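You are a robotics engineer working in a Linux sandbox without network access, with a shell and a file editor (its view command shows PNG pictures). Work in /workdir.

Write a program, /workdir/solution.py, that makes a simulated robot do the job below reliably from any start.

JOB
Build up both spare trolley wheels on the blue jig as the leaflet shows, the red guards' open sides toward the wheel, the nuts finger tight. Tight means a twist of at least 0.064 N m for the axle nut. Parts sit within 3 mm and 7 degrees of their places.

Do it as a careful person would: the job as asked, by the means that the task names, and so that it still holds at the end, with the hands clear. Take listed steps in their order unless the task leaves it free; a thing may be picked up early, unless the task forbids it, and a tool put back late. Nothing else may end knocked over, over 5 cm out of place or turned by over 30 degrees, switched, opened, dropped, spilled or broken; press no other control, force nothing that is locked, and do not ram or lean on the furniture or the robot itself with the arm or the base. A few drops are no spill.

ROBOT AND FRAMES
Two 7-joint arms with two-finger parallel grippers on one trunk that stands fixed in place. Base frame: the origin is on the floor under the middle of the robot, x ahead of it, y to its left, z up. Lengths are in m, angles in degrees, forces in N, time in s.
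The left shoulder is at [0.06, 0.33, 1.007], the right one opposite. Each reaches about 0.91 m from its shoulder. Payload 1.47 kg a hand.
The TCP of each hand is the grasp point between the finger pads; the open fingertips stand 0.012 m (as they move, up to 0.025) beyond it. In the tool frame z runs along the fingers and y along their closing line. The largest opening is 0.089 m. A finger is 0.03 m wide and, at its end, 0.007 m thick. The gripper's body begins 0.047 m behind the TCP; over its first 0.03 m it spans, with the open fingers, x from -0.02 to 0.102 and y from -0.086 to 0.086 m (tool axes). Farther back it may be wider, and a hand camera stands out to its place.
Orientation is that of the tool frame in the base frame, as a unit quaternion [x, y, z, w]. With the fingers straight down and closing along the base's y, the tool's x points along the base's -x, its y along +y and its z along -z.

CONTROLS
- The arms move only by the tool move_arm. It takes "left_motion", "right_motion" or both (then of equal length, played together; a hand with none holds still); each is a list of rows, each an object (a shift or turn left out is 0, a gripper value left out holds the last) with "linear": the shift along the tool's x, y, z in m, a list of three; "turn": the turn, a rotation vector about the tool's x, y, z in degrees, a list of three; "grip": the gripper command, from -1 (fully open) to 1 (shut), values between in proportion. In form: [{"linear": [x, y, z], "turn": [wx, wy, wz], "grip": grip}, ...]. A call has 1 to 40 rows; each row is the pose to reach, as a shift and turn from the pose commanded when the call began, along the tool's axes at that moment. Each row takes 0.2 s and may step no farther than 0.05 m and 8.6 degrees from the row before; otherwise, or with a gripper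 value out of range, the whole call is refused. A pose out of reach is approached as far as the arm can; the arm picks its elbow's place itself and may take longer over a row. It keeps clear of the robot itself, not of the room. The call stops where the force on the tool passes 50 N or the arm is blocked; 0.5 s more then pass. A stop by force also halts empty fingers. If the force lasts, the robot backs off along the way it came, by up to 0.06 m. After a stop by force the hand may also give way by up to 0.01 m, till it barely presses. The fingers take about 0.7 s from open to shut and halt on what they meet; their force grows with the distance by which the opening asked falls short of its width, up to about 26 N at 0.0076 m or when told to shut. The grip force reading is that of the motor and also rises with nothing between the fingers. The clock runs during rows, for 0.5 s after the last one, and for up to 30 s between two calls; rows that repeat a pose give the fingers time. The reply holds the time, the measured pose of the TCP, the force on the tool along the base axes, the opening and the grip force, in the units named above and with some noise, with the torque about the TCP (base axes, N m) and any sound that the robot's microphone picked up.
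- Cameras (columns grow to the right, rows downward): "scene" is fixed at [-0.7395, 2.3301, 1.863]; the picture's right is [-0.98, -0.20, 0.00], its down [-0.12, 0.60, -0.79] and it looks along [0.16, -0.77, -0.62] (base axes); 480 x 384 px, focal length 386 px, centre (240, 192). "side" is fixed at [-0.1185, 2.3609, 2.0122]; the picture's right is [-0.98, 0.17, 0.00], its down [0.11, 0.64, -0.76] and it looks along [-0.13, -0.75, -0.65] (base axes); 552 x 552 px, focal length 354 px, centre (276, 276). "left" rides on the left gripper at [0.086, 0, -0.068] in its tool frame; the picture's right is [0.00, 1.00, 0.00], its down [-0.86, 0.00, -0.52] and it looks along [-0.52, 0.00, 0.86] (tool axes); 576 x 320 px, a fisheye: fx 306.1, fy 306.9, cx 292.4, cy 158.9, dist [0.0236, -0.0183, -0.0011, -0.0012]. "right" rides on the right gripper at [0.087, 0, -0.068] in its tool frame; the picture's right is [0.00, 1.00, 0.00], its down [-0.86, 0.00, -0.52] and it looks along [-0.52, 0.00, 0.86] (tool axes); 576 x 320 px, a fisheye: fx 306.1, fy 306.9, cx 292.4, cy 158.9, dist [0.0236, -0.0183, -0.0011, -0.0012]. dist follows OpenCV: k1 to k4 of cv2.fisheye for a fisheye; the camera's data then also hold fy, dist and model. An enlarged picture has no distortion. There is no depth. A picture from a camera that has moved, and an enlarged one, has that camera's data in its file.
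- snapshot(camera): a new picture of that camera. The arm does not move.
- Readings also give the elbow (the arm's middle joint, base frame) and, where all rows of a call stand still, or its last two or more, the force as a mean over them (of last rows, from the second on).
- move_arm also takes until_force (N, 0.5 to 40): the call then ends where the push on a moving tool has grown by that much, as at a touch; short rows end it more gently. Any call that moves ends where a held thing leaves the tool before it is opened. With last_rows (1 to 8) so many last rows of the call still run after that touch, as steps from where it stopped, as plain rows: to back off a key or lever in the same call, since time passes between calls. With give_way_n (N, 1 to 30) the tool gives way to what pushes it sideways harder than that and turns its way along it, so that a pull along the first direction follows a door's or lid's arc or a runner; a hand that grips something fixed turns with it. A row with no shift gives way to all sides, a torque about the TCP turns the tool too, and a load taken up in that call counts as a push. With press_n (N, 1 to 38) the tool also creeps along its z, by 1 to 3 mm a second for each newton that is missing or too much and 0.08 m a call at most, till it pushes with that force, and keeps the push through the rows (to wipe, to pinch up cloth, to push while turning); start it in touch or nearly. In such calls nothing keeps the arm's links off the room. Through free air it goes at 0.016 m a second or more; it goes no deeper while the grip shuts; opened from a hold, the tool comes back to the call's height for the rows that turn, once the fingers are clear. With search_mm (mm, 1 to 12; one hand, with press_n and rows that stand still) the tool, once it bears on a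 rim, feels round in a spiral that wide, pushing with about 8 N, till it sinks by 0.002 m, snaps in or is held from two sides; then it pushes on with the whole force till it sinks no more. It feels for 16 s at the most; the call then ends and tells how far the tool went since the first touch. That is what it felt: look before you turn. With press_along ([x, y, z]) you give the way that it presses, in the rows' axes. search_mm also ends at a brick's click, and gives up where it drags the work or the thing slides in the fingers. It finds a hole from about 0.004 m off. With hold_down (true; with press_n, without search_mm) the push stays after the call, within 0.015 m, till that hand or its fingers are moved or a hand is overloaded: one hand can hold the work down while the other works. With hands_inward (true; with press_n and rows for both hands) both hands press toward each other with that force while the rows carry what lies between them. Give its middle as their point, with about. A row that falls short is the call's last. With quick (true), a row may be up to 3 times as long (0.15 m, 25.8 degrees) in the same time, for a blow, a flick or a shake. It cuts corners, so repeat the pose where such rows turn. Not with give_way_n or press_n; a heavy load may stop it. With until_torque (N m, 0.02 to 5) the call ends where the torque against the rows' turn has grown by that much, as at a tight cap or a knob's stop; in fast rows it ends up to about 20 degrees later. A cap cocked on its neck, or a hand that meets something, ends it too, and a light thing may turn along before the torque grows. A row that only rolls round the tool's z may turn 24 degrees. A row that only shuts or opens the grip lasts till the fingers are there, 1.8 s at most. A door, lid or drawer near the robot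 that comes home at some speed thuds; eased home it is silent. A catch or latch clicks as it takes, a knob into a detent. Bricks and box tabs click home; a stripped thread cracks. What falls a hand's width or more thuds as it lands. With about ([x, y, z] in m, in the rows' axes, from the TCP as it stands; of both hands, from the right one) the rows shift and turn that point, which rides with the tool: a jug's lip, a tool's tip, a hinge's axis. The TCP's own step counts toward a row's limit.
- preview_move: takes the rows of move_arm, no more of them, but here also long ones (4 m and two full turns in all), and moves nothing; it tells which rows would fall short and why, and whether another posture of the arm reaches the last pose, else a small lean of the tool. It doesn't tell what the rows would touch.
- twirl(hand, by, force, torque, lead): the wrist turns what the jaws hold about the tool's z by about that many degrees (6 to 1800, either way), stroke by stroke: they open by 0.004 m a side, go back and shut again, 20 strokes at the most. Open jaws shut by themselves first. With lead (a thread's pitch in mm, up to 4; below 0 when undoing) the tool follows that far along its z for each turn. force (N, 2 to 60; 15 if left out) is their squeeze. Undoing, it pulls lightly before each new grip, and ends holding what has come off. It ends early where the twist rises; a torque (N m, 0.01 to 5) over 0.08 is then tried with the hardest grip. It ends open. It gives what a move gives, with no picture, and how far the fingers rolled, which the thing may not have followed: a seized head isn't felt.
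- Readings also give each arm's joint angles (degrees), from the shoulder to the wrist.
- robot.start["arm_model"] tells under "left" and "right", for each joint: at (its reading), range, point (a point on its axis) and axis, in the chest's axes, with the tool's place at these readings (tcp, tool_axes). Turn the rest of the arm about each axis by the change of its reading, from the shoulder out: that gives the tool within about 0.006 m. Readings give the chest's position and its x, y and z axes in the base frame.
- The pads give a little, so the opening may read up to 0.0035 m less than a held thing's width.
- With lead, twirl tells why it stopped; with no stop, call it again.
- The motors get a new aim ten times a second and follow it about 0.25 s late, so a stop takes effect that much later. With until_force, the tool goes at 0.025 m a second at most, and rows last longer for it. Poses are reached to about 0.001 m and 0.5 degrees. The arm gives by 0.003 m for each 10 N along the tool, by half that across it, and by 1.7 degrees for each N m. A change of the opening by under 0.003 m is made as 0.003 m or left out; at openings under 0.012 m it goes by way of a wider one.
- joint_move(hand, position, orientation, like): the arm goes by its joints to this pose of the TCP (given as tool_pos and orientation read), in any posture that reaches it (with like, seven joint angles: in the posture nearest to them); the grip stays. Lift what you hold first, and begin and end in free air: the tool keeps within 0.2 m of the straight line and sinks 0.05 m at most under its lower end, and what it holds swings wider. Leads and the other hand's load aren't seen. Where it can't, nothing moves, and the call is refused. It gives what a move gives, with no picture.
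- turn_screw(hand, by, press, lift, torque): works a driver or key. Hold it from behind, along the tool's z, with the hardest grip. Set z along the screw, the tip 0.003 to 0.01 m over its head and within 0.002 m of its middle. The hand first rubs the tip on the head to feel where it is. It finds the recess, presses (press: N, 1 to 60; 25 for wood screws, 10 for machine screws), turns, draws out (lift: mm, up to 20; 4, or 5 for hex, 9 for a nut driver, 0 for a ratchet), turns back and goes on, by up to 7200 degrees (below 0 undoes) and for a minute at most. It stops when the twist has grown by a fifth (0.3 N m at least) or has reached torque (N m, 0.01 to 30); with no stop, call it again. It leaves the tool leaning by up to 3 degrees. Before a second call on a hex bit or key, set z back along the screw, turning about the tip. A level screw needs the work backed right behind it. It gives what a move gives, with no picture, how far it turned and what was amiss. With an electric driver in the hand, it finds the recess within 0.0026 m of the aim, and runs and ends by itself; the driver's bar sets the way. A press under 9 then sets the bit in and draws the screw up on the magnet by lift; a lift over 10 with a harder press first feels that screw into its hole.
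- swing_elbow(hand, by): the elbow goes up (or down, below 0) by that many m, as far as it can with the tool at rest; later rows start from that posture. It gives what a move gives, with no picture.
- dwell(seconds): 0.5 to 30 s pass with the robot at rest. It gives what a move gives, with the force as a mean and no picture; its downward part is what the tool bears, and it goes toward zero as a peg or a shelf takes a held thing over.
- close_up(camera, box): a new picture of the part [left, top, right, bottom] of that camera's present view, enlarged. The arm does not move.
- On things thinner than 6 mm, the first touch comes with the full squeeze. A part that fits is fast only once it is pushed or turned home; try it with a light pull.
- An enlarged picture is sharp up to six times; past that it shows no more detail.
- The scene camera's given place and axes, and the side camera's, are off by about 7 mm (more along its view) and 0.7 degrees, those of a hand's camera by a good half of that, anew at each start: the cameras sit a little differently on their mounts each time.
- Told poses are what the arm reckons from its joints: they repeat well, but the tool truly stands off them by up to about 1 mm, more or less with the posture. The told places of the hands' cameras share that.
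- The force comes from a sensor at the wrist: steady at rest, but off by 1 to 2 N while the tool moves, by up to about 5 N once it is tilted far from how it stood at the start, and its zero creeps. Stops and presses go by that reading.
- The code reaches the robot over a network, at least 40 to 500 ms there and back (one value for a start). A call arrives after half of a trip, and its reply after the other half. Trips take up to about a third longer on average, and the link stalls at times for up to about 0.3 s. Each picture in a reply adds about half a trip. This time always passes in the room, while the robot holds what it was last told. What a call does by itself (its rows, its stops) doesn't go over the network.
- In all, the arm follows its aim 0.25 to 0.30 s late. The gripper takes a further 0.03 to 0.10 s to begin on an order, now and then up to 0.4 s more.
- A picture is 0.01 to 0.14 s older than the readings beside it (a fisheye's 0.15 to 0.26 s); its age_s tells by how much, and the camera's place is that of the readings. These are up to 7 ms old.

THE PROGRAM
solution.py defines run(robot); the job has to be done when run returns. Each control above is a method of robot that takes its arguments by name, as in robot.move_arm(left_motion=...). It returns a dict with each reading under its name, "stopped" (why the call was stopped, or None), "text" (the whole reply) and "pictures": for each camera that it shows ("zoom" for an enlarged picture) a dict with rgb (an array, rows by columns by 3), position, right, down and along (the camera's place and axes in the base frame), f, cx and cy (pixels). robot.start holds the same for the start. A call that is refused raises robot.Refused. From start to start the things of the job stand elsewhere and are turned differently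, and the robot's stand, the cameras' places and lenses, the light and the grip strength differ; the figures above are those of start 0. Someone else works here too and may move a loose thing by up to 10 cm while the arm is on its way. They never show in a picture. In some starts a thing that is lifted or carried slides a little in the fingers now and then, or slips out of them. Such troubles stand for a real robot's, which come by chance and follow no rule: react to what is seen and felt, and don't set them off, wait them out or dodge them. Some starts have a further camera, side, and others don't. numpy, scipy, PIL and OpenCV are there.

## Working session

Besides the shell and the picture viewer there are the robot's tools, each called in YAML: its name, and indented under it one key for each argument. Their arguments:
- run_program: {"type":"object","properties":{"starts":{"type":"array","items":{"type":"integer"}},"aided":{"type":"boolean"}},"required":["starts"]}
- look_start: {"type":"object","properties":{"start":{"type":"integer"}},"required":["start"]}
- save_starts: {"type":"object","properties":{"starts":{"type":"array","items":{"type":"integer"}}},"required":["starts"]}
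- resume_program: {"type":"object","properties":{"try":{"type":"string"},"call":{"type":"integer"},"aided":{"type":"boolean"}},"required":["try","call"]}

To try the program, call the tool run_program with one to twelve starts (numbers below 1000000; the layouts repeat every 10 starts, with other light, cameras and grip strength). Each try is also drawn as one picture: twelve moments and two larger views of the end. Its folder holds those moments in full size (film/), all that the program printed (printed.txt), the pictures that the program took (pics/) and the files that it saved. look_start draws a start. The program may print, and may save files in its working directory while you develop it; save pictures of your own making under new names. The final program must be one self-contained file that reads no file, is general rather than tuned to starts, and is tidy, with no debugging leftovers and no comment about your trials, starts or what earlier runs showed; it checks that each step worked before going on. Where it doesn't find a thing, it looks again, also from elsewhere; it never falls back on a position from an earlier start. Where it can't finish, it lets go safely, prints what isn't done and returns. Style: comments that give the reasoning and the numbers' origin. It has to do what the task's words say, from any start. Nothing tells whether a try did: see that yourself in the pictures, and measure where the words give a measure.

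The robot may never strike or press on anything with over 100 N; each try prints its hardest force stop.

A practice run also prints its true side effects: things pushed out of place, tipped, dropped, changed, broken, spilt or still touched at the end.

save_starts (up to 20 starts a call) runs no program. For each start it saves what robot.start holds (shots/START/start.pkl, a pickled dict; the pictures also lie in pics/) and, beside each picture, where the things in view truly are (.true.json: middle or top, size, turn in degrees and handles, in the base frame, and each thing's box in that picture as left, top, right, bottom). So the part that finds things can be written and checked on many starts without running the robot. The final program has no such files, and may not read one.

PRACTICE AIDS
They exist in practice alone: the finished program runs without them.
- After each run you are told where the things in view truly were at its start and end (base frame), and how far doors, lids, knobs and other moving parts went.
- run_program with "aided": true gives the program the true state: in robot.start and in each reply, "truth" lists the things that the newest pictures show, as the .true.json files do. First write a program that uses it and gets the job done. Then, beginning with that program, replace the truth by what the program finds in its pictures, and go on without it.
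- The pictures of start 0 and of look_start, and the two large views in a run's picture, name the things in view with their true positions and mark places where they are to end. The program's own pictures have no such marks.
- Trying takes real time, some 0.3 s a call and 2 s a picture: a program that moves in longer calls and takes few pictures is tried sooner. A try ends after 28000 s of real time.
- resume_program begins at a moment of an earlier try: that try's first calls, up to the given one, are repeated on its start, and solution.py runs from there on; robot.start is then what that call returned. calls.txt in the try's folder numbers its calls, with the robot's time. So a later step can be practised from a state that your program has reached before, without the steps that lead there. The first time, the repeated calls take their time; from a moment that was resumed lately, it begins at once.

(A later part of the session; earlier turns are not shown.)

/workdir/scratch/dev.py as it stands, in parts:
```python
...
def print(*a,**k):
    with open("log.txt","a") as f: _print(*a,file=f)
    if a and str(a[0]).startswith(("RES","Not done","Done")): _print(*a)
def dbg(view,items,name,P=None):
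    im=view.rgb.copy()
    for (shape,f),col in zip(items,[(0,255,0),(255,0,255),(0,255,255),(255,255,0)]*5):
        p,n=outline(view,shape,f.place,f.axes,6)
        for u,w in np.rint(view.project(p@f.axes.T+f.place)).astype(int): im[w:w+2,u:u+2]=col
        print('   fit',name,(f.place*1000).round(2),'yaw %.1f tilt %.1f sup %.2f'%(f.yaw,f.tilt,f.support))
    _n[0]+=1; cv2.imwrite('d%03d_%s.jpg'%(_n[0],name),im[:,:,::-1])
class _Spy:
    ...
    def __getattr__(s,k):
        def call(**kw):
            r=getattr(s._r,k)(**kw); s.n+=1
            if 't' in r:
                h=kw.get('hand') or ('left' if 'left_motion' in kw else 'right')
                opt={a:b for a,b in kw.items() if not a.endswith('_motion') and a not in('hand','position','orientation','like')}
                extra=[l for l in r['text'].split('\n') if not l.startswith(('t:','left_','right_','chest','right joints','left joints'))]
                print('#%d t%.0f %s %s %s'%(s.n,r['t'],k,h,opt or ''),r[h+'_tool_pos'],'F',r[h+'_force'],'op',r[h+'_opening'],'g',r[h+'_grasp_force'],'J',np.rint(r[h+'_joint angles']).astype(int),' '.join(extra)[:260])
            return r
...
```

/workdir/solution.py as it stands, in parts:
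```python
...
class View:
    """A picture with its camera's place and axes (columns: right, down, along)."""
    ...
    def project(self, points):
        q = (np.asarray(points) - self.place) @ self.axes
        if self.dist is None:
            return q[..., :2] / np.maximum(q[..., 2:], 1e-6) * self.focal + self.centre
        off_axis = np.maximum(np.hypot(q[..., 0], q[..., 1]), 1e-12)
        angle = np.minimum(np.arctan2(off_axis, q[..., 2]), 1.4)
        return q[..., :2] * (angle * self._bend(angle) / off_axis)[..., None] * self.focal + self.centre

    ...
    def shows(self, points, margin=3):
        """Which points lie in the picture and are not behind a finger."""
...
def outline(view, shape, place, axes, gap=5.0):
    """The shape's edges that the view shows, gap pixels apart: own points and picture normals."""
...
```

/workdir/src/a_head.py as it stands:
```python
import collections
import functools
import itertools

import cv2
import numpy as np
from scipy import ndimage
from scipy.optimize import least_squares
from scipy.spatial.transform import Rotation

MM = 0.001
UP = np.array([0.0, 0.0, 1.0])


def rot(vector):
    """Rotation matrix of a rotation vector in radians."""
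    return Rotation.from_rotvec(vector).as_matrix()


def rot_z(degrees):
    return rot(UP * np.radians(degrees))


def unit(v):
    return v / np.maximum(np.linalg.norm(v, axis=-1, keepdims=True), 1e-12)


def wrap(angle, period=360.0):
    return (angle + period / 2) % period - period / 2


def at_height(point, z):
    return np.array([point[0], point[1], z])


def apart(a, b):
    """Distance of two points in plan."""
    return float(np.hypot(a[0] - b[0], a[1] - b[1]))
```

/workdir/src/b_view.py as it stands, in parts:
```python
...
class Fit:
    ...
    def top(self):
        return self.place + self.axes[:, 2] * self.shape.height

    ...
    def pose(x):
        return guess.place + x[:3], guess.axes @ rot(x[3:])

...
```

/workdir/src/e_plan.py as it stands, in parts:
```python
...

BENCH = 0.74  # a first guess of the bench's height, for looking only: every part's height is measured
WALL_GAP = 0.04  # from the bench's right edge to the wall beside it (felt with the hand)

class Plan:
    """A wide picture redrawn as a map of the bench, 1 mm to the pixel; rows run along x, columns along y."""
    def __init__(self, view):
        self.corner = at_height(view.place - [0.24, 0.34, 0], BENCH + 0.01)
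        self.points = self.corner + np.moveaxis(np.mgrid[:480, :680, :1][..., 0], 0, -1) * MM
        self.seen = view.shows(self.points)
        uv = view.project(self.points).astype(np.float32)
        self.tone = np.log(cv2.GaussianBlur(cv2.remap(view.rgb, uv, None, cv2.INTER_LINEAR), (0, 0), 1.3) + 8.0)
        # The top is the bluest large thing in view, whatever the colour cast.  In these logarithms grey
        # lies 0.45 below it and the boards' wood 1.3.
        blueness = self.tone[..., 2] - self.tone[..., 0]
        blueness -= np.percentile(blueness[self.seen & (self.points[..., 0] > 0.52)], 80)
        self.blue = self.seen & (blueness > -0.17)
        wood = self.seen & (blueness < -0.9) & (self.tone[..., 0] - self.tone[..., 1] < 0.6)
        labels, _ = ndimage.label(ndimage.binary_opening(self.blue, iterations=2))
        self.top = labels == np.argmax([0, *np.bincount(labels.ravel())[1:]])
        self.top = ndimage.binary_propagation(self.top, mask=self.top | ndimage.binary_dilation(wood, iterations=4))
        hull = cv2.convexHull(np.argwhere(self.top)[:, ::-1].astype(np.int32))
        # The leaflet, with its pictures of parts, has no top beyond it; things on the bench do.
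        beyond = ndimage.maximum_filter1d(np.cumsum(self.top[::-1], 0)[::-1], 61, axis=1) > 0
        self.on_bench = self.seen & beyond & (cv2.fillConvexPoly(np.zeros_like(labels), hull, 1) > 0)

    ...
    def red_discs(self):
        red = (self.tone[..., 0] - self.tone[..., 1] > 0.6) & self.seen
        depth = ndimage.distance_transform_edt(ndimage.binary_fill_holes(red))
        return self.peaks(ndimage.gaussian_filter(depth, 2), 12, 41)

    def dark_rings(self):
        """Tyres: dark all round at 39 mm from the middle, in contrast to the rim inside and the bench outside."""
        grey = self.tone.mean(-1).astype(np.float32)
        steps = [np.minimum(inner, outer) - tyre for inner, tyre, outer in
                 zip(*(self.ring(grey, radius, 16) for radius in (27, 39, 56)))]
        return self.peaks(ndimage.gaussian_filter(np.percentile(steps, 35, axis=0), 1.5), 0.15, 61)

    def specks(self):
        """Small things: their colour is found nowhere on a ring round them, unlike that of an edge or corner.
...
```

View /workdir/scratch/a.png

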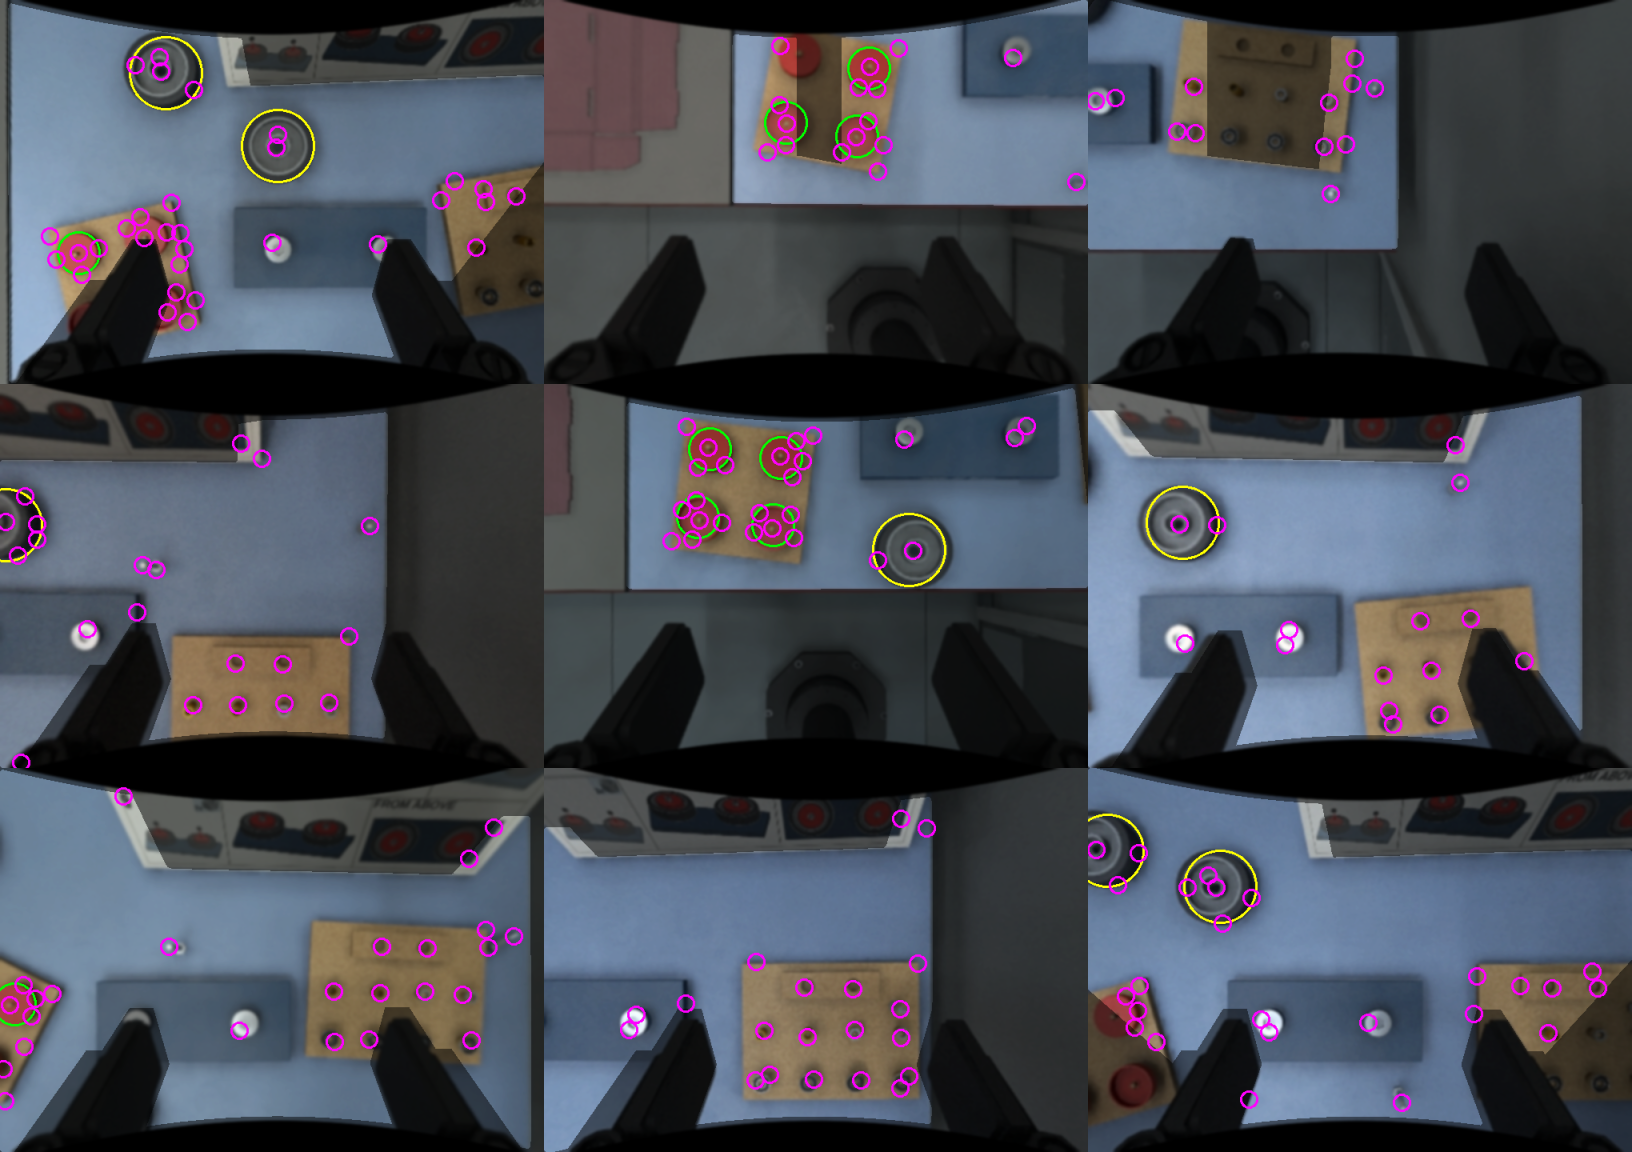

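```bash
cd /workdir && python3 - <<'E'
s=open('src/e_plan.py').read()
s=s.replace('''        self.top = labels == np.argmax([0, *np.bincount(labels.ravel())[1:]])
        self.top = ndimage.binary_propagation(self.top, mask=self.top | ndimage.binary_dilation(wood, iterations=4))
''','''        self.blue = labels == np.argmax([0, *np.bincount(labels.ravel())[1:]])
        self.top = self.blue | ndimage.binary_opening(wood, iterations=5)
''').replace("self.blue = self.seen & (blueness > -0.17)","blue = self.seen & (blueness > -0.17)").replace("binary_opening(self.blue,","binary_opening(blue,")
open('src/e_plan.py','w').write(s)
E
cat > src/d_arm.py <<'E'

# ---------------------------------------------------------------- the arms

class Trouble(Exception):
    """A step did not go as planned."""


class Slipped(Trouble):
    """The held part is gone from the fingers."""


def hand_axes(heading, lean):
    """Fingers down, their tips leaning by lean toward heading; the camera is on that side.

    So the wrist is in the middle of its range, and a leaning hand has its camera on top."""
    return rot_z(heading) @ rot([0, -np.radians(lean), 0]) @ np.diag([1.0, -1.0, -1.0])


def finger_length(opening):
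    """How far the fingertips stand beyond the TCP: they swing on 55 mm links (fitted to touches)."""
    return np.sqrt(0.055 ** 2 - (opening / 2 - 0.009) ** 2) - 0.0298


def grip_for(opening):
    return float(np.clip(1 - (opening + 0.0008) / 0.045, -1, 1))


@functools.lru_cache
def hand_points(opening):
    """Points on the hand's outside in the tool frame, read off pictures of one hand taken by the other."""
    def grid(x, y, z):
        return np.array(list(itertools.product(x, y, z)))

    pad, tip, wide = opening / 2, finger_length(opening), np.linspace(-1, 1, 9)
    knuckle = np.linspace([0, pad + 0.018, tip - 0.042], [0, 0.052 + 0.39 * opening, -0.042], 6)
    half = np.vstack([grid(0.015 * wide, [pad, pad + 0.004, pad + 0.007], tip - np.arange(0, 0.04, 0.005)),
                      grid([-0.008, 0, 0.008], [pad + 0.013], tip - np.arange(0.012, 0.04, 0.005)),
                      knuckle + [0.007, 0, 0], knuckle - [0.007, 0, 0],
                      grid(0.027 * wide, np.linspace(0, 0.05, 7), [-0.037]),  # body
                      grid([-0.036, 0.036], [0, 0.025, 0.05], [-0.08, -0.11, -0.14, -0.17]),
                      grid([-0.059], [0, 0.01, 0.02], [-0.074, -0.087, -0.1, -0.113]),  # box on its back
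                      grid([0.07, 0.09, 0.107], [0, 0.015], [-0.062, -0.08, -0.098])])  # camera
    return np.vstack([half, half * [1, -1, 1]])


class Arm:
    """One arm with its camera.  It keeps track of the commanded pose, which rows start from."""

    def __init__(self, robot, side):
        self.robot, self.side, self.reply = robot, side, robot.start
        self.outward = 1 if side == "left" else -1  # the sign of y on this arm's side
        self.shoulder = np.array(robot.start["chest position"]) + robot.start["arm_model"][side]["point"][0]
        self.lens = robot.start["pictures"][side]
        place, axes = self.told_camera(self.lens)
        self.mount = self.axes.T @ (place - self.place), self.axes.T @ axes
        self.mount_error = np.zeros(6)  # shift and turn of the true camera, in the told one's axes
        self.pads_middle = 0.0  # where along the tool's y the fingers really meet
        self.at_rest = False
        self.restart_aim()

    def read(self, name):
        return np.array(self.reply[f"{self.side}_{name}"])

    @property
    def place(self):
        return self.read("tool_pos")

    @property
    def axes(self):
        return Rotation.from_quat(self.read("orientation")).as_matrix()

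    @property
    def opening(self):
        return float(self.read("opening"))

    def heading_to(self, point):
        return float(np.degrees(np.arctan2(point[1] - self.shoulder[1], point[0] - self.shoulder[0])))

    def wrist(self, place, axes):
        """The wrist's middle: by arm_model 0.247 m behind the TCP and 0.076 m off the tool's axis."""
        behind = place - 0.247 * axes[:, 2]
        inward = self.shoulder - behind
        return behind + 0.076 * unit(inward - axes[:, 2] * (inward @ axes[:, 2]))

    def spare_reach(self, place, axes):
        """How far the elbow is from straight; upper arm and forearm span 0.649 m."""
        return 0.649 - np.linalg.norm(self.wrist(place, axes) - self.shoulder)

    # -- moving

    def restart_aim(self):
        self.aim, self.aim_axes, self.aim_count = self.place, self.axes, 1

    def take(self, reply):
        self.reply = reply
        self.restart_aim()
        return reply

    def play(self, poses, grip=None, **options):
        """Run through poses, a row each; True if a touch that was asked for ended it."""
        self.at_rest = False
        for first in range(0, len(poses), 40):
            part = poses[first:first + 40]
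            rows = [{"linear": (self.aim_axes.T @ (place - self.aim)).tolist(),
                     "turn": Rotation.from_matrix(self.aim_axes.T @ axes).as_rotvec(degrees=True).tolist(),
                     **({} if grip is None else {"grip": grip})} for place, axes in part]
            self.reply = self.robot.move_arm(**{self.side + "_motion": rows}, **options)
            self.aim, self.aim_axes = part[-1]
            stop = self.reply["stopped"] or ""
            if stop or "press_n" in options or np.linalg.norm(self.place - self.aim) > 3 * MM:
                self.restart_aim()
            else:
                # Each pose is reached with a chance error of some 0.3 mm: average these out of the aim.
                self.aim_count = min(self.aim_count + 1, 6)
                self.aim = self.aim + (self.place - self.aim) / self.aim_count
                turn = Rotation.from_matrix(self.axes @ self.aim_axes.T).as_rotvec()
                self.aim_axes = rot(turn / self.aim_count) @ self.aim_axes
            if "left the tool" in stop:
                raise Slipped("the part slipped out of the fingers")
            if stop and not options:
                raise Trouble(f"the {self.side} arm met something")
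            if stop:
                return True
        return False

    def go(self, *targets, step=0.03, rest=2, **options):
        """Straight lines through targets (place, axes); rest rows let the arm and its camera settle."""
        poses, (place, axes) = [], (self.aim, self.aim_axes)
        for goal, goal_axes in targets:
            turn = Rotation.from_matrix(goal_axes @ axes.T).as_rotvec()
            count = int(max(np.linalg.norm(goal - place) / step, np.degrees(np.linalg.norm(turn)) / 8)) + 1
            poses += [(place + (goal - place) * k / count, rot(turn * k / count) @ axes) for k in range(1, count + 1)]
            place, axes = goal, goal_axes
        return self.play(poses + poses[-1:] * rest, **options)

    def shift(self, by, **options):
        return self.go((self.aim + by, self.aim_axes), **options)

    def travel(self, place, axes, height, **options):
        """Up to height (of the TCP), across, and down to the pose."""
        ends = [(at_height(self.aim, height), self.aim_axes)] if self.aim[2] < height else []
        ends += [(at_height(place, height), axes)] if place[2] < height else []
        self.go(*ends, (place, axes), **options)
        if np.linalg.norm(self.place - place) > 5 * MM:
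            raise Trouble(f"the {self.side} arm fell short")

    def lower(self, depth, force, step=1.2 * MM):
        """Straight down until a touch; True if there was one.  The arm goes on for 0.25 s after it, so
        at 6 mm/s and its stiffness of 3.3 N/mm the push grows by 5 N more at most."""
        return self.shift(-UP * depth, step=step, rest=0, until_force=force)

    def set_fingers(self, opening):
        self.play([(self.aim, self.aim_axes)] * 2, grip=grip_for(opening))

    def rest(self, first_move=False):
        """To the rest pose, high and to the arm's own side, in a posture with the elbow swung inward.

        That keeps the forearm off the wall; along rows the elbow wanders, so it is set anew here."""
        place, axes = at_height(self.shoulder + [0.5, -0.05 * self.outward, 0], 1.0), hand_axes(0, 0)
        if self.at_rest:
            return
        if not first_move:
            self.travel(place, axes, BENCH + 0.13, rest=0)
        self.take(self.robot.joint_move(hand=self.side, position=place.tolist(),
                                        orientation=Rotation.from_matrix(axes).as_quat().tolist(),
                                        like=[-25 * self.outward, 5, 20 * self.outward, 110, 0, 70, -5 * self.outward]))
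        self.at_rest = True

    # -- looking

    @staticmethod
    def told_camera(picture):
        u, _, v = np.linalg.svd(np.array([picture["right"], picture["down"], picture["along"]], float).T)
        return np.array(picture["position"], float), u @ v

    def finger_boxes(self):
        """The fingers as boxes, with 1 mm to spare: 7 mm thick at the end, 12 mm from 20 mm behind it."""
        boxes, tip = [], finger_length(self.opening)
        for sign, (back, thick) in itertools.product((-1, 1), ((0.0, 0.007), (0.02, 0.012))):
            middle = [0, self.pads_middle + sign * (self.opening + thick + MM) / 2, tip - back - 0.04]
            boxes.append((self.place + self.axes @ middle, self.axes, np.array([0.016, thick / 2 + MM, 0.041])))
        return boxes

    def view_of(self, picture, told=None):
        place, axes = told or self.told_camera(picture)
        return View(picture, place + axes @ self.mount_error[:3], axes @ rot(self.mount_error[3:]), self.finger_boxes())

    def wide_view(self):
        return self.view_of(self.robot.snapshot(camera=self.side)["pictures"][self.side])

    def close_picture(self, point, radius):
        """An enlarged picture of what lies within radius of point; 96 px is the sixfold one."""
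        view = self.view_of(self.lens, (self.place + self.axes @ self.mount[0], self.axes @ self.mount[1]))
        size = np.array(view.rgb.shape[1::-1])
        half = int(np.clip(radius / np.linalg.norm(point - view.place) * view.focal[0], 48, size.min() / 2))
        u, v = np.clip(view.project(point), half, size - half).astype(int).tolist()
        return self.robot.close_up(camera=self.side, box=[u - half, v - half, u + half, v + half])["pictures"]["zoom"]

    def close_view(self, point, radius):
        return self.view_of(self.close_picture(point, radius))
E
python3 - <<'E'
s=open('/workdir/src/e_plan.py').read()
line=s[s.index("BENCH = 0.74"):s.index("WALL_GAP")]
s=s.replace(line,"")
open('/workdir/src/e_plan.py','w').write(s)
h=open('/workdir/src/a_head.py').read().replace("UP = np.array([0.0, 0.0, 1.0])\n","UP = np.array([0.0, 0.0, 1.0])\n"+line); open('/workdir/src/a_head.py','w').write(h)
E
cat > build.sh <<'E'
#!/bin/bash
cd /workdir
if [ "$1" = dev ]; then cat src/*.py scratch/dev.py > solution.py
elif [ -n "$1" ]; then cat src/*.py $1 scratch/dev.py > solution.py
else cat src/*.py > solution.py; fi
python3 -m py_compile solution.py
E
cat > scratch/x8.py <<'E'
import pickle
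def run(robot):
    L,R=Arm(robot,'left'),Arm(robot,'right')
    L.rest(True);R.rest(True); log=[]; T={}
    for a,ys in ((R,(-0.30,-0.10)),(L,(0.08,0.26))):
        for x,y,lean in ((0.76,ys[0],31),(0.64,ys[0],14),(0.64,ys[1],14),(0.76,ys[1],31)):
            ax=hand_axes(0,lean)
            a.go((np.array([x,y,1.10])-ax@a.mount[0],ax),step=0.04)
            r=robot.snapshot(camera=a.side); v=a.view_of(r['pictures'][a.side]); p=Plan(v)
            for t in r.get('truth') or []: T[tuple(t['centre'])]=t
            big=[('red',s) for s in p.red_discs()]+[('ring',s) for s in p.dark_rings()]
            spots=big+[('speck',s) for s in p.specks() if a is R and all(apart(s,b)>(0.04 if k=='red' else 0.055) for k,b in big)]
            pics=[];items=[]
            for k,s in spots:
                inc=np.degrees(np.arccos(-unit(s-v.place)[2]))
                if inc>42: continue
                ok=[i for i,pic in enumerate(pics) if k=='speck' and a.view_of(pic).shows(s[None],130)[0]]
                if not ok: pics.append(a.close_picture(s,0.06 if k=='ring' else 0.04)); ok=[len(pics)-1]
                items.append((k,s,ok[0],inc))
            log.append(dict(pic=r['pictures'][a.side],blind=a.finger_boxes(),pics=pics,items=items))
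        a.rest()
    pickle.dump((log,list(T.values())),open('log.pkl','wb'))
    print('RES',[(len(e['items']),len(e['pics'])) for e in log])
E
python3 - <<'E'
s=open('/workdir/scratch/dev.py').read()
s=s.replace("""    for (shape,f),col in zip(items,""","""    for f,col in zip(items,""").replace("outline(view,shape,f.place","outline(view,f.shape,f.place")
s=s.replace("""'J',np.rint(r[h+'_joint angles']).astype(int),""","""'J',np.rint(r[h+'_joint angles']).astype(int),'E%.3f'%r[h+'_elbow'][1],""")
s=s.replace("""                print('#%d t%.0f""","""                if 'leant' in r['text']: print('RES LEANT',s.n,extra)
                print('#%d t%.0f""")
open('/workdir/scratch/dev.py','w').write(s)
E
./build.sh scratch/x8.py
```

```text
(no output)
```

run_program:
  starts: [12,14,19,26,35]
  aided: true

```text
start 12: the program ran to its end; ended at 65 s after 86 calls; force stops 0; side effects: none; picture: runs/014_start12/film.png
truly, at the start (base frame, m): axle bolt middle [0.572, -0.383, 0.761], turned 110.0 degrees; thread guard middle [0.615, 0.279, 0.762], turned -29.0 degrees; thread guard middle [0.69, 0.237, 0.756], turned -29.0 degrees; ball bearing middle [0.648, -0.203, 0.761], turned -7.0 degrees; ball bearing middle [0.641, -0.259, 0.761], turned -7.0 degrees; brass spacer middle [0.705, -0.21, 0.763], turned -7.0 degrees; spare wheel middle [0.831, -0.054, 0.752], turned 171.0 degrees; axle bolt middle [0.699, -0.436, 0.761], turned 153.0 degrees; thread guard middle [0.573, 0.204, 0.762], turned -29.0 degrees; thread guard middle [0.649, 0.162, 0.756], turned -29.0 degrees; ball bearing middle [0.635, -0.314, 0.761], turned -7.0 degrees; ball bearing middle [0.628, -0.37, 0.761], turned -7.0 degrees; brass spacer middle [0.699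, -0.266, 0.763], turned -7.0 degrees; spare wheel middle [0.915, 0.18, 0.752], turned -32.0 degrees; axle nut middle [0.692, -0.321, 0.761], turned -7.0 degrees; axle nut middle [0.686, -0.377, 0.761], turned -7.0 degrees
truly, at the end (base frame, m): axle bolt middle [0.572, -0.383, 0.761], turned 110.0 degrees; thread guard middle [0.615, 0.279, 0.762], turned -29.0 degrees; thread guard middle [0.69, 0.237, 0.756], turned -29.0 degrees; ball bearing middle [0.648, -0.203, 0.761], turned -7.0 degrees; ball bearing middle [0.641, -0.259, 0.761], turned -7.0 degrees; brass spacer middle [0.705, -0.21, 0.763], turned -7.0 degrees; spare wheel middle [0.831, -0.054, 0.752], turned 171.0 degrees; axle bolt middle [0.699, -0.436, 0.761], turned 153.0 degrees; thread guard middle [0.573, 0.204, 0.762], turned -29.0 degrees; thread guard middle [0.649, 0.162, 0.756], turned -29.0 degrees; ball bearing middle [0.635, -0.314, 0.761], turned -7.0 degrees; ball bearing middle [0.628, -0.37, 0.761], turned -7.0 degrees; brass spacer middle [0.699, -0.266, 0.763], turned -7.0 degrees; spare wheel middle [0.915, 0.18, 0.752], turned -32.0 degrees; axle nut middle [0.692, -0.321, 0.761], turned -7.0 degrees; axle nut middle [0.686, -0.377, 0.761], turned -7.0 degrees
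RES [(23, 16), (12, 7), (18, 11), (21, 15), (4, 4), (4, 4), (3, 3), (4, 4)]

start 14: the program ran to its end; ended at 83 s after 84 calls; force stops 0; side effects: none; picture: runs/014_start14/film.png
truly, at the start (base frame, m): axle bolt middle [0.769, -0.276, 0.761], turned -74.0 degrees; thread guard middle [0.604, 0.176, 0.762], turned -14.0 degrees; thread guard middle [0.687, 0.155, 0.756], turned -14.0 degrees; ball bearing middle [0.54, -0.324, 0.761], turned 0.0 degrees; ball bearing middle [0.54, -0.38, 0.761], turned 0.0 degrees; brass spacer middle [0.598, -0.324, 0.763], turned 0.0 degrees; spare wheel middle [0.82, -0.086, 0.752], turned -150.0 degrees; axle bolt middle [0.82, -0.535, 0.761], turned -104.0 degrees; thread guard middle [0.583, 0.092, 0.762], turned -14.0 degrees; thread guard middle [0.666, 0.072, 0.756], turned -14.0 degrees; ball bearing middle [0.54, -0.436, 0.761], turned 0.0 degrees; ball bearing middle [0.54, -0.492, 0.761], turned 0.0 degrees; brass spacer middle [0.598, -0.38, 0.763], turned 0.0 degrees; spare wheel middle [0.868, 0.131, 0.752], turned 100.0 degrees; axle nut middle [0.598, -0.436, 0.761], turned 0.0 degrees; axle nut middle [0.598, -0.492, 0.761], turned 0.0 degrees
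truly, at the end (base frame, m): axle bolt middle [0.769, -0.276, 0.761], turned -74.0 degrees; thread guard middle [0.604, 0.176, 0.762], turned -14.0 degrees; thread guard middle [0.687, 0.155, 0.756], turned -14.0 degrees; ball bearing middle [0.54, -0.324, 0.761], turned 0.0 degrees; ball bearing middle [0.54, -0.38, 0.761], turned 0.0 degrees; brass spacer middle [0.598, -0.324, 0.763], turned 0.0 degrees; spare wheel middle [0.82, -0.086, 0.752], turned -150.0 degrees; axle bolt middle [0.82, -0.535, 0.761], turned -104.0 degrees; thread guard middle [0.583, 0.092, 0.762], turned -14.0 degrees; thread guard middle [0.666, 0.072, 0.756], turned -14.0 degrees; ball bearing middle [0.54, -0.436, 0.761], turned 0.0 degrees; ball bearing middle [0.54, -0.492, 0.761], turned 0.0 degrees; brass spacer middle [0.598, -0.38, 0.763], turned 0.0 degrees; spare wheel middle [0.868, 0.131, 0.752], turned 100.0 degrees; axle nut middle [0.598, -0.436, 0.761], turned 0.0 degrees; axle nut middle [0.598, -0.492, 0.761], turned 0.0 degrees
RES [(15, 10), (13, 12), (21, 15), (13, 10), (5, 5), (3, 3), (4, 4), (3, 3)]

start 19: the program ran to its end; ended at 78 s after 83 calls; force stops 0; side effects: none; picture: runs/014_start19/film.png
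truly, at the start (base frame, m): axle bolt middle [0.593, -0.227, 0.761], turned -105.0 degrees; thread guard middle [0.585, 0.176, 0.762], turned 16.0 degrees; thread guard middle [0.668, 0.2, 0.756], turned 16.0 degrees; ball bearing middle [0.612, -0.353, 0.761], turned 0.0 degrees; ball bearing middle [0.613, -0.409, 0.761], turned 0.0 degrees; brass spacer middle [0.67, -0.353, 0.763], turned 0.0 degrees; spare wheel middle [0.849, -0.001, 0.752], turned -95.0 degrees; axle bolt middle [0.703, -0.515, 0.771], turned 45.0 degrees; thread guard middle [0.609, 0.094, 0.762], turned 16.0 degrees; thread guard middle [0.692, 0.118, 0.756], turned 16.0 degrees; ball bearing middle [0.613, -0.465, 0.761], turned 0.0 degrees; ball bearing middle [0.614, -0.521, 0.761], turned 0.0 degrees; brass spacer middle [0.671, -0.409, 0.763], turned 0.0 degrees; spare wheel middle [0.896, 0.143, 0.752], turned 34.0 degrees; axle nut middle [0.671, -0.465, 0.761], turned 0.0 degrees; axle nut middle [0.672, -0.521, 0.761], turned 0.0 degrees
truly, at the end (base frame, m): axle bolt middle [0.593, -0.227, 0.761], turned -105.0 degrees; thread guard middle [0.585, 0.176, 0.762], turned 16.0 degrees; thread guard middle [0.668, 0.2, 0.756], turned 16.0 degrees; ball bearing middle [0.612, -0.353, 0.761], turned 0.0 degrees; ball bearing middle [0.613, -0.409, 0.761], turned 0.0 degrees; brass spacer middle [0.67, -0.353, 0.763], turned 0.0 degrees; spare wheel middle [0.849, -0.001, 0.752], turned -95.0 degrees; axle bolt middle [0.703, -0.515, 0.771], turned 45.0 degrees; thread guard middle [0.609, 0.094, 0.762], turned 16.0 degrees; thread guard middle [0.692, 0.118, 0.756], turned 16.0 degrees; ball bearing middle [0.613, -0.465, 0.761], turned 0.0 degrees; ball bearing middle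 [0.614, -0.521, 0.761], turned 0.0 degrees; brass spacer middle [0.671, -0.409, 0.763], turned 0.0 degrees; spare wheel middle [0.896, 0.143, 0.752], turned 34.0 degrees; axle nut middle [0.671, -0.465, 0.761], turned 0.0 degrees; axle nut middle [0.672, -0.521, 0.761], turned 0.0 degrees
RES [(20, 13), (11, 9), (15, 12), (17, 11), (5, 5), (3, 3), (4, 4), (4, 4)]

start 26: the program ran to its end; ended at 75 s after 83 calls; force stops 0; side effects: none; picture: runs/014_start26/film.png
truly, at the start (base frame, m): axle bolt middle [0.531, -0.38, 0.761], turned 62.0 degrees; thread guard middle [0.596, 0.281, 0.762], turned 14.0 degrees; thread guard middle [0.679, 0.302, 0.756], turned 14.0 degrees; ball bearing middle [0.584, -0.215, 0.761], turned 5.0 degrees; ball bearing middle [0.589, -0.27, 0.761], turned 5.0 degrees; brass spacer middle [0.642, -0.209, 0.763], turned 5.0 degrees; spare wheel middle [0.821, 0.035, 0.752], turned 59.0 degrees; axle bolt middle [0.867, -0.301, 0.761], turned 145.0 degrees; thread guard middle [0.617, 0.198, 0.762], turned 14.0 degrees; thread guard middle [0.7, 0.219, 0.756], turned 14.0 degrees; ball bearing middle [0.594, -0.326, 0.761], turned 5.0 degrees; ball bearing middle [0.599, -0.382, 0.761], turned 5.0 degrees; brass spacer middle [0.647, -0.265, 0.763], turned 5.0 degrees; spare wheel middle [0.889, 0.195, 0.752], turned 18.0 degrees; axle nut middle [0.652, -0.321, 0.761], turned 5.0 degrees; axle nut middle [0.657, -0.377, 0.761], turned 5.0 degrees
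truly, at the end (base frame, m): axle bolt middle [0.531, -0.38, 0.761], turned 62.0 degrees; thread guard middle [0.596, 0.281, 0.762], turned 14.0 degrees; thread guard middle [0.679, 0.302, 0.756], turned 14.0 degrees; ball bearing middle [0.584, -0.215, 0.761], turned 5.0 degrees; ball bearing middle [0.589, -0.27, 0.761], turned 5.0 degrees; brass spacer middle [0.642, -0.209, 0.763], turned 5.0 degrees; spare wheel middle [0.821, 0.035, 0.752], turned 59.0 degrees; axle bolt middle [0.867, -0.301, 0.761], turned 145.0 degrees; thread guard middle [0.617, 0.198, 0.762], turned 14.0 degrees; thread guard middle [0.7, 0.219, 0.756], turned 14.0 degrees; ball bearing middle [0.594, -0.326, 0.761], turned 5.0 degrees; ball bearing middle [0.599, -0.382, 0.761], turned 5.0 degrees; brass spacer middle [0.647, -0.265, 0.763], turned 5.0 degrees; spare wheel middle [0.889, 0.195, 0.752], turned 18.0 degrees; axle nut middle [0.652, -0.321, 0.761], turned 5.0 degrees; axle nut middle [0.657, -0.377, 0.761], turned 5.0 degrees
RES [(20, 16), (10, 8), (14, 11), (20, 13), (3, 3), (3, 3), (1, 1), (6, 6)]

start 35: the program ran to its end; ended at 46 s after 83 calls; force stops 0; side effects: none; picture: runs/014_start35/film.png
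truly, at the start (base frame, m): axle bolt middle [0.558, -0.333, 0.761], turned -95.0 degrees; thread guard middle [0.582, 0.177, 0.762], turned -7.0 degrees; thread guard middle [0.667, 0.167, 0.756], turned -7.0 degrees; ball bearing middle [0.633, -0.321, 0.761], turned 4.0 degrees; ball bearing middle [0.636, -0.376, 0.761], turned 4.0 degrees; brass spacer middle [0.69, -0.317, 0.763], turned 4.0 degrees; spare wheel middle [0.545, -0.077, 0.752], turned -83.0 degrees; axle bolt middle [0.552, -0.462, 0.761], turned -105.0 degrees; thread guard middle [0.571, 0.092, 0.762], turned -7.0 degrees; thread guard middle [0.657, 0.081, 0.756], turned -7.0 degrees; ball bearing middle [0.64, -0.432, 0.761], turned 4.0 degrees; ball bearing middle [0.643, -0.488, 0.761], turned 4.0 degrees; brass spacer middle [0.694, -0.373, 0.763], turned 4.0 degrees; spare wheel middle [0.815, -0.032, 0.752], turned 98.0 degrees; axle nut middle [0.697, -0.429, 0.761], turned 4.0 degrees; axle nut middle [0.701, -0.485, 0.761], turned 4.0 degrees
truly, at the end (base frame, m): axle bolt middle [0.558, -0.333, 0.761], turned -95.0 degrees; thread guard middle [0.582, 0.177, 0.762], turned -7.0 degrees; thread guard middle [0.667, 0.167, 0.756], turned -7.0 degrees; ball bearing middle [0.633, -0.321, 0.761], turned 4.0 degrees; ball bearing middle [0.636, -0.376, 0.761], turned 4.0 degrees; brass spacer middle [0.69, -0.317, 0.763], turned 4.0 degrees; spare wheel middle [0.545, -0.077, 0.752], turned -83.0 degrees; axle bolt middle [0.552, -0.462, 0.761], turned -105.0 degrees; thread guard middle [0.571, 0.092, 0.762], turned -7.0 degrees; thread guard middle [0.657, 0.081, 0.756], turned -7.0 degrees; ball bearing middle [0.64, -0.432, 0.761], turned 4.0 degrees; ball bearing middle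 [0.643, -0.488, 0.761], turned 4.0 degrees; brass spacer middle [0.694, -0.373, 0.763], turned 4.0 degrees; spare wheel middle [0.815, -0.032, 0.752], turned 98.0 degrees; axle nut middle [0.697, -0.429, 0.761], turned 4.0 degrees; axle nut middle [0.701, -0.485, 0.761], turned 4.0 degrees
RES [(15, 13), (12, 10), (19, 13), (16, 10), (3, 3), (5, 5), (4, 4), (3, 3)]
```

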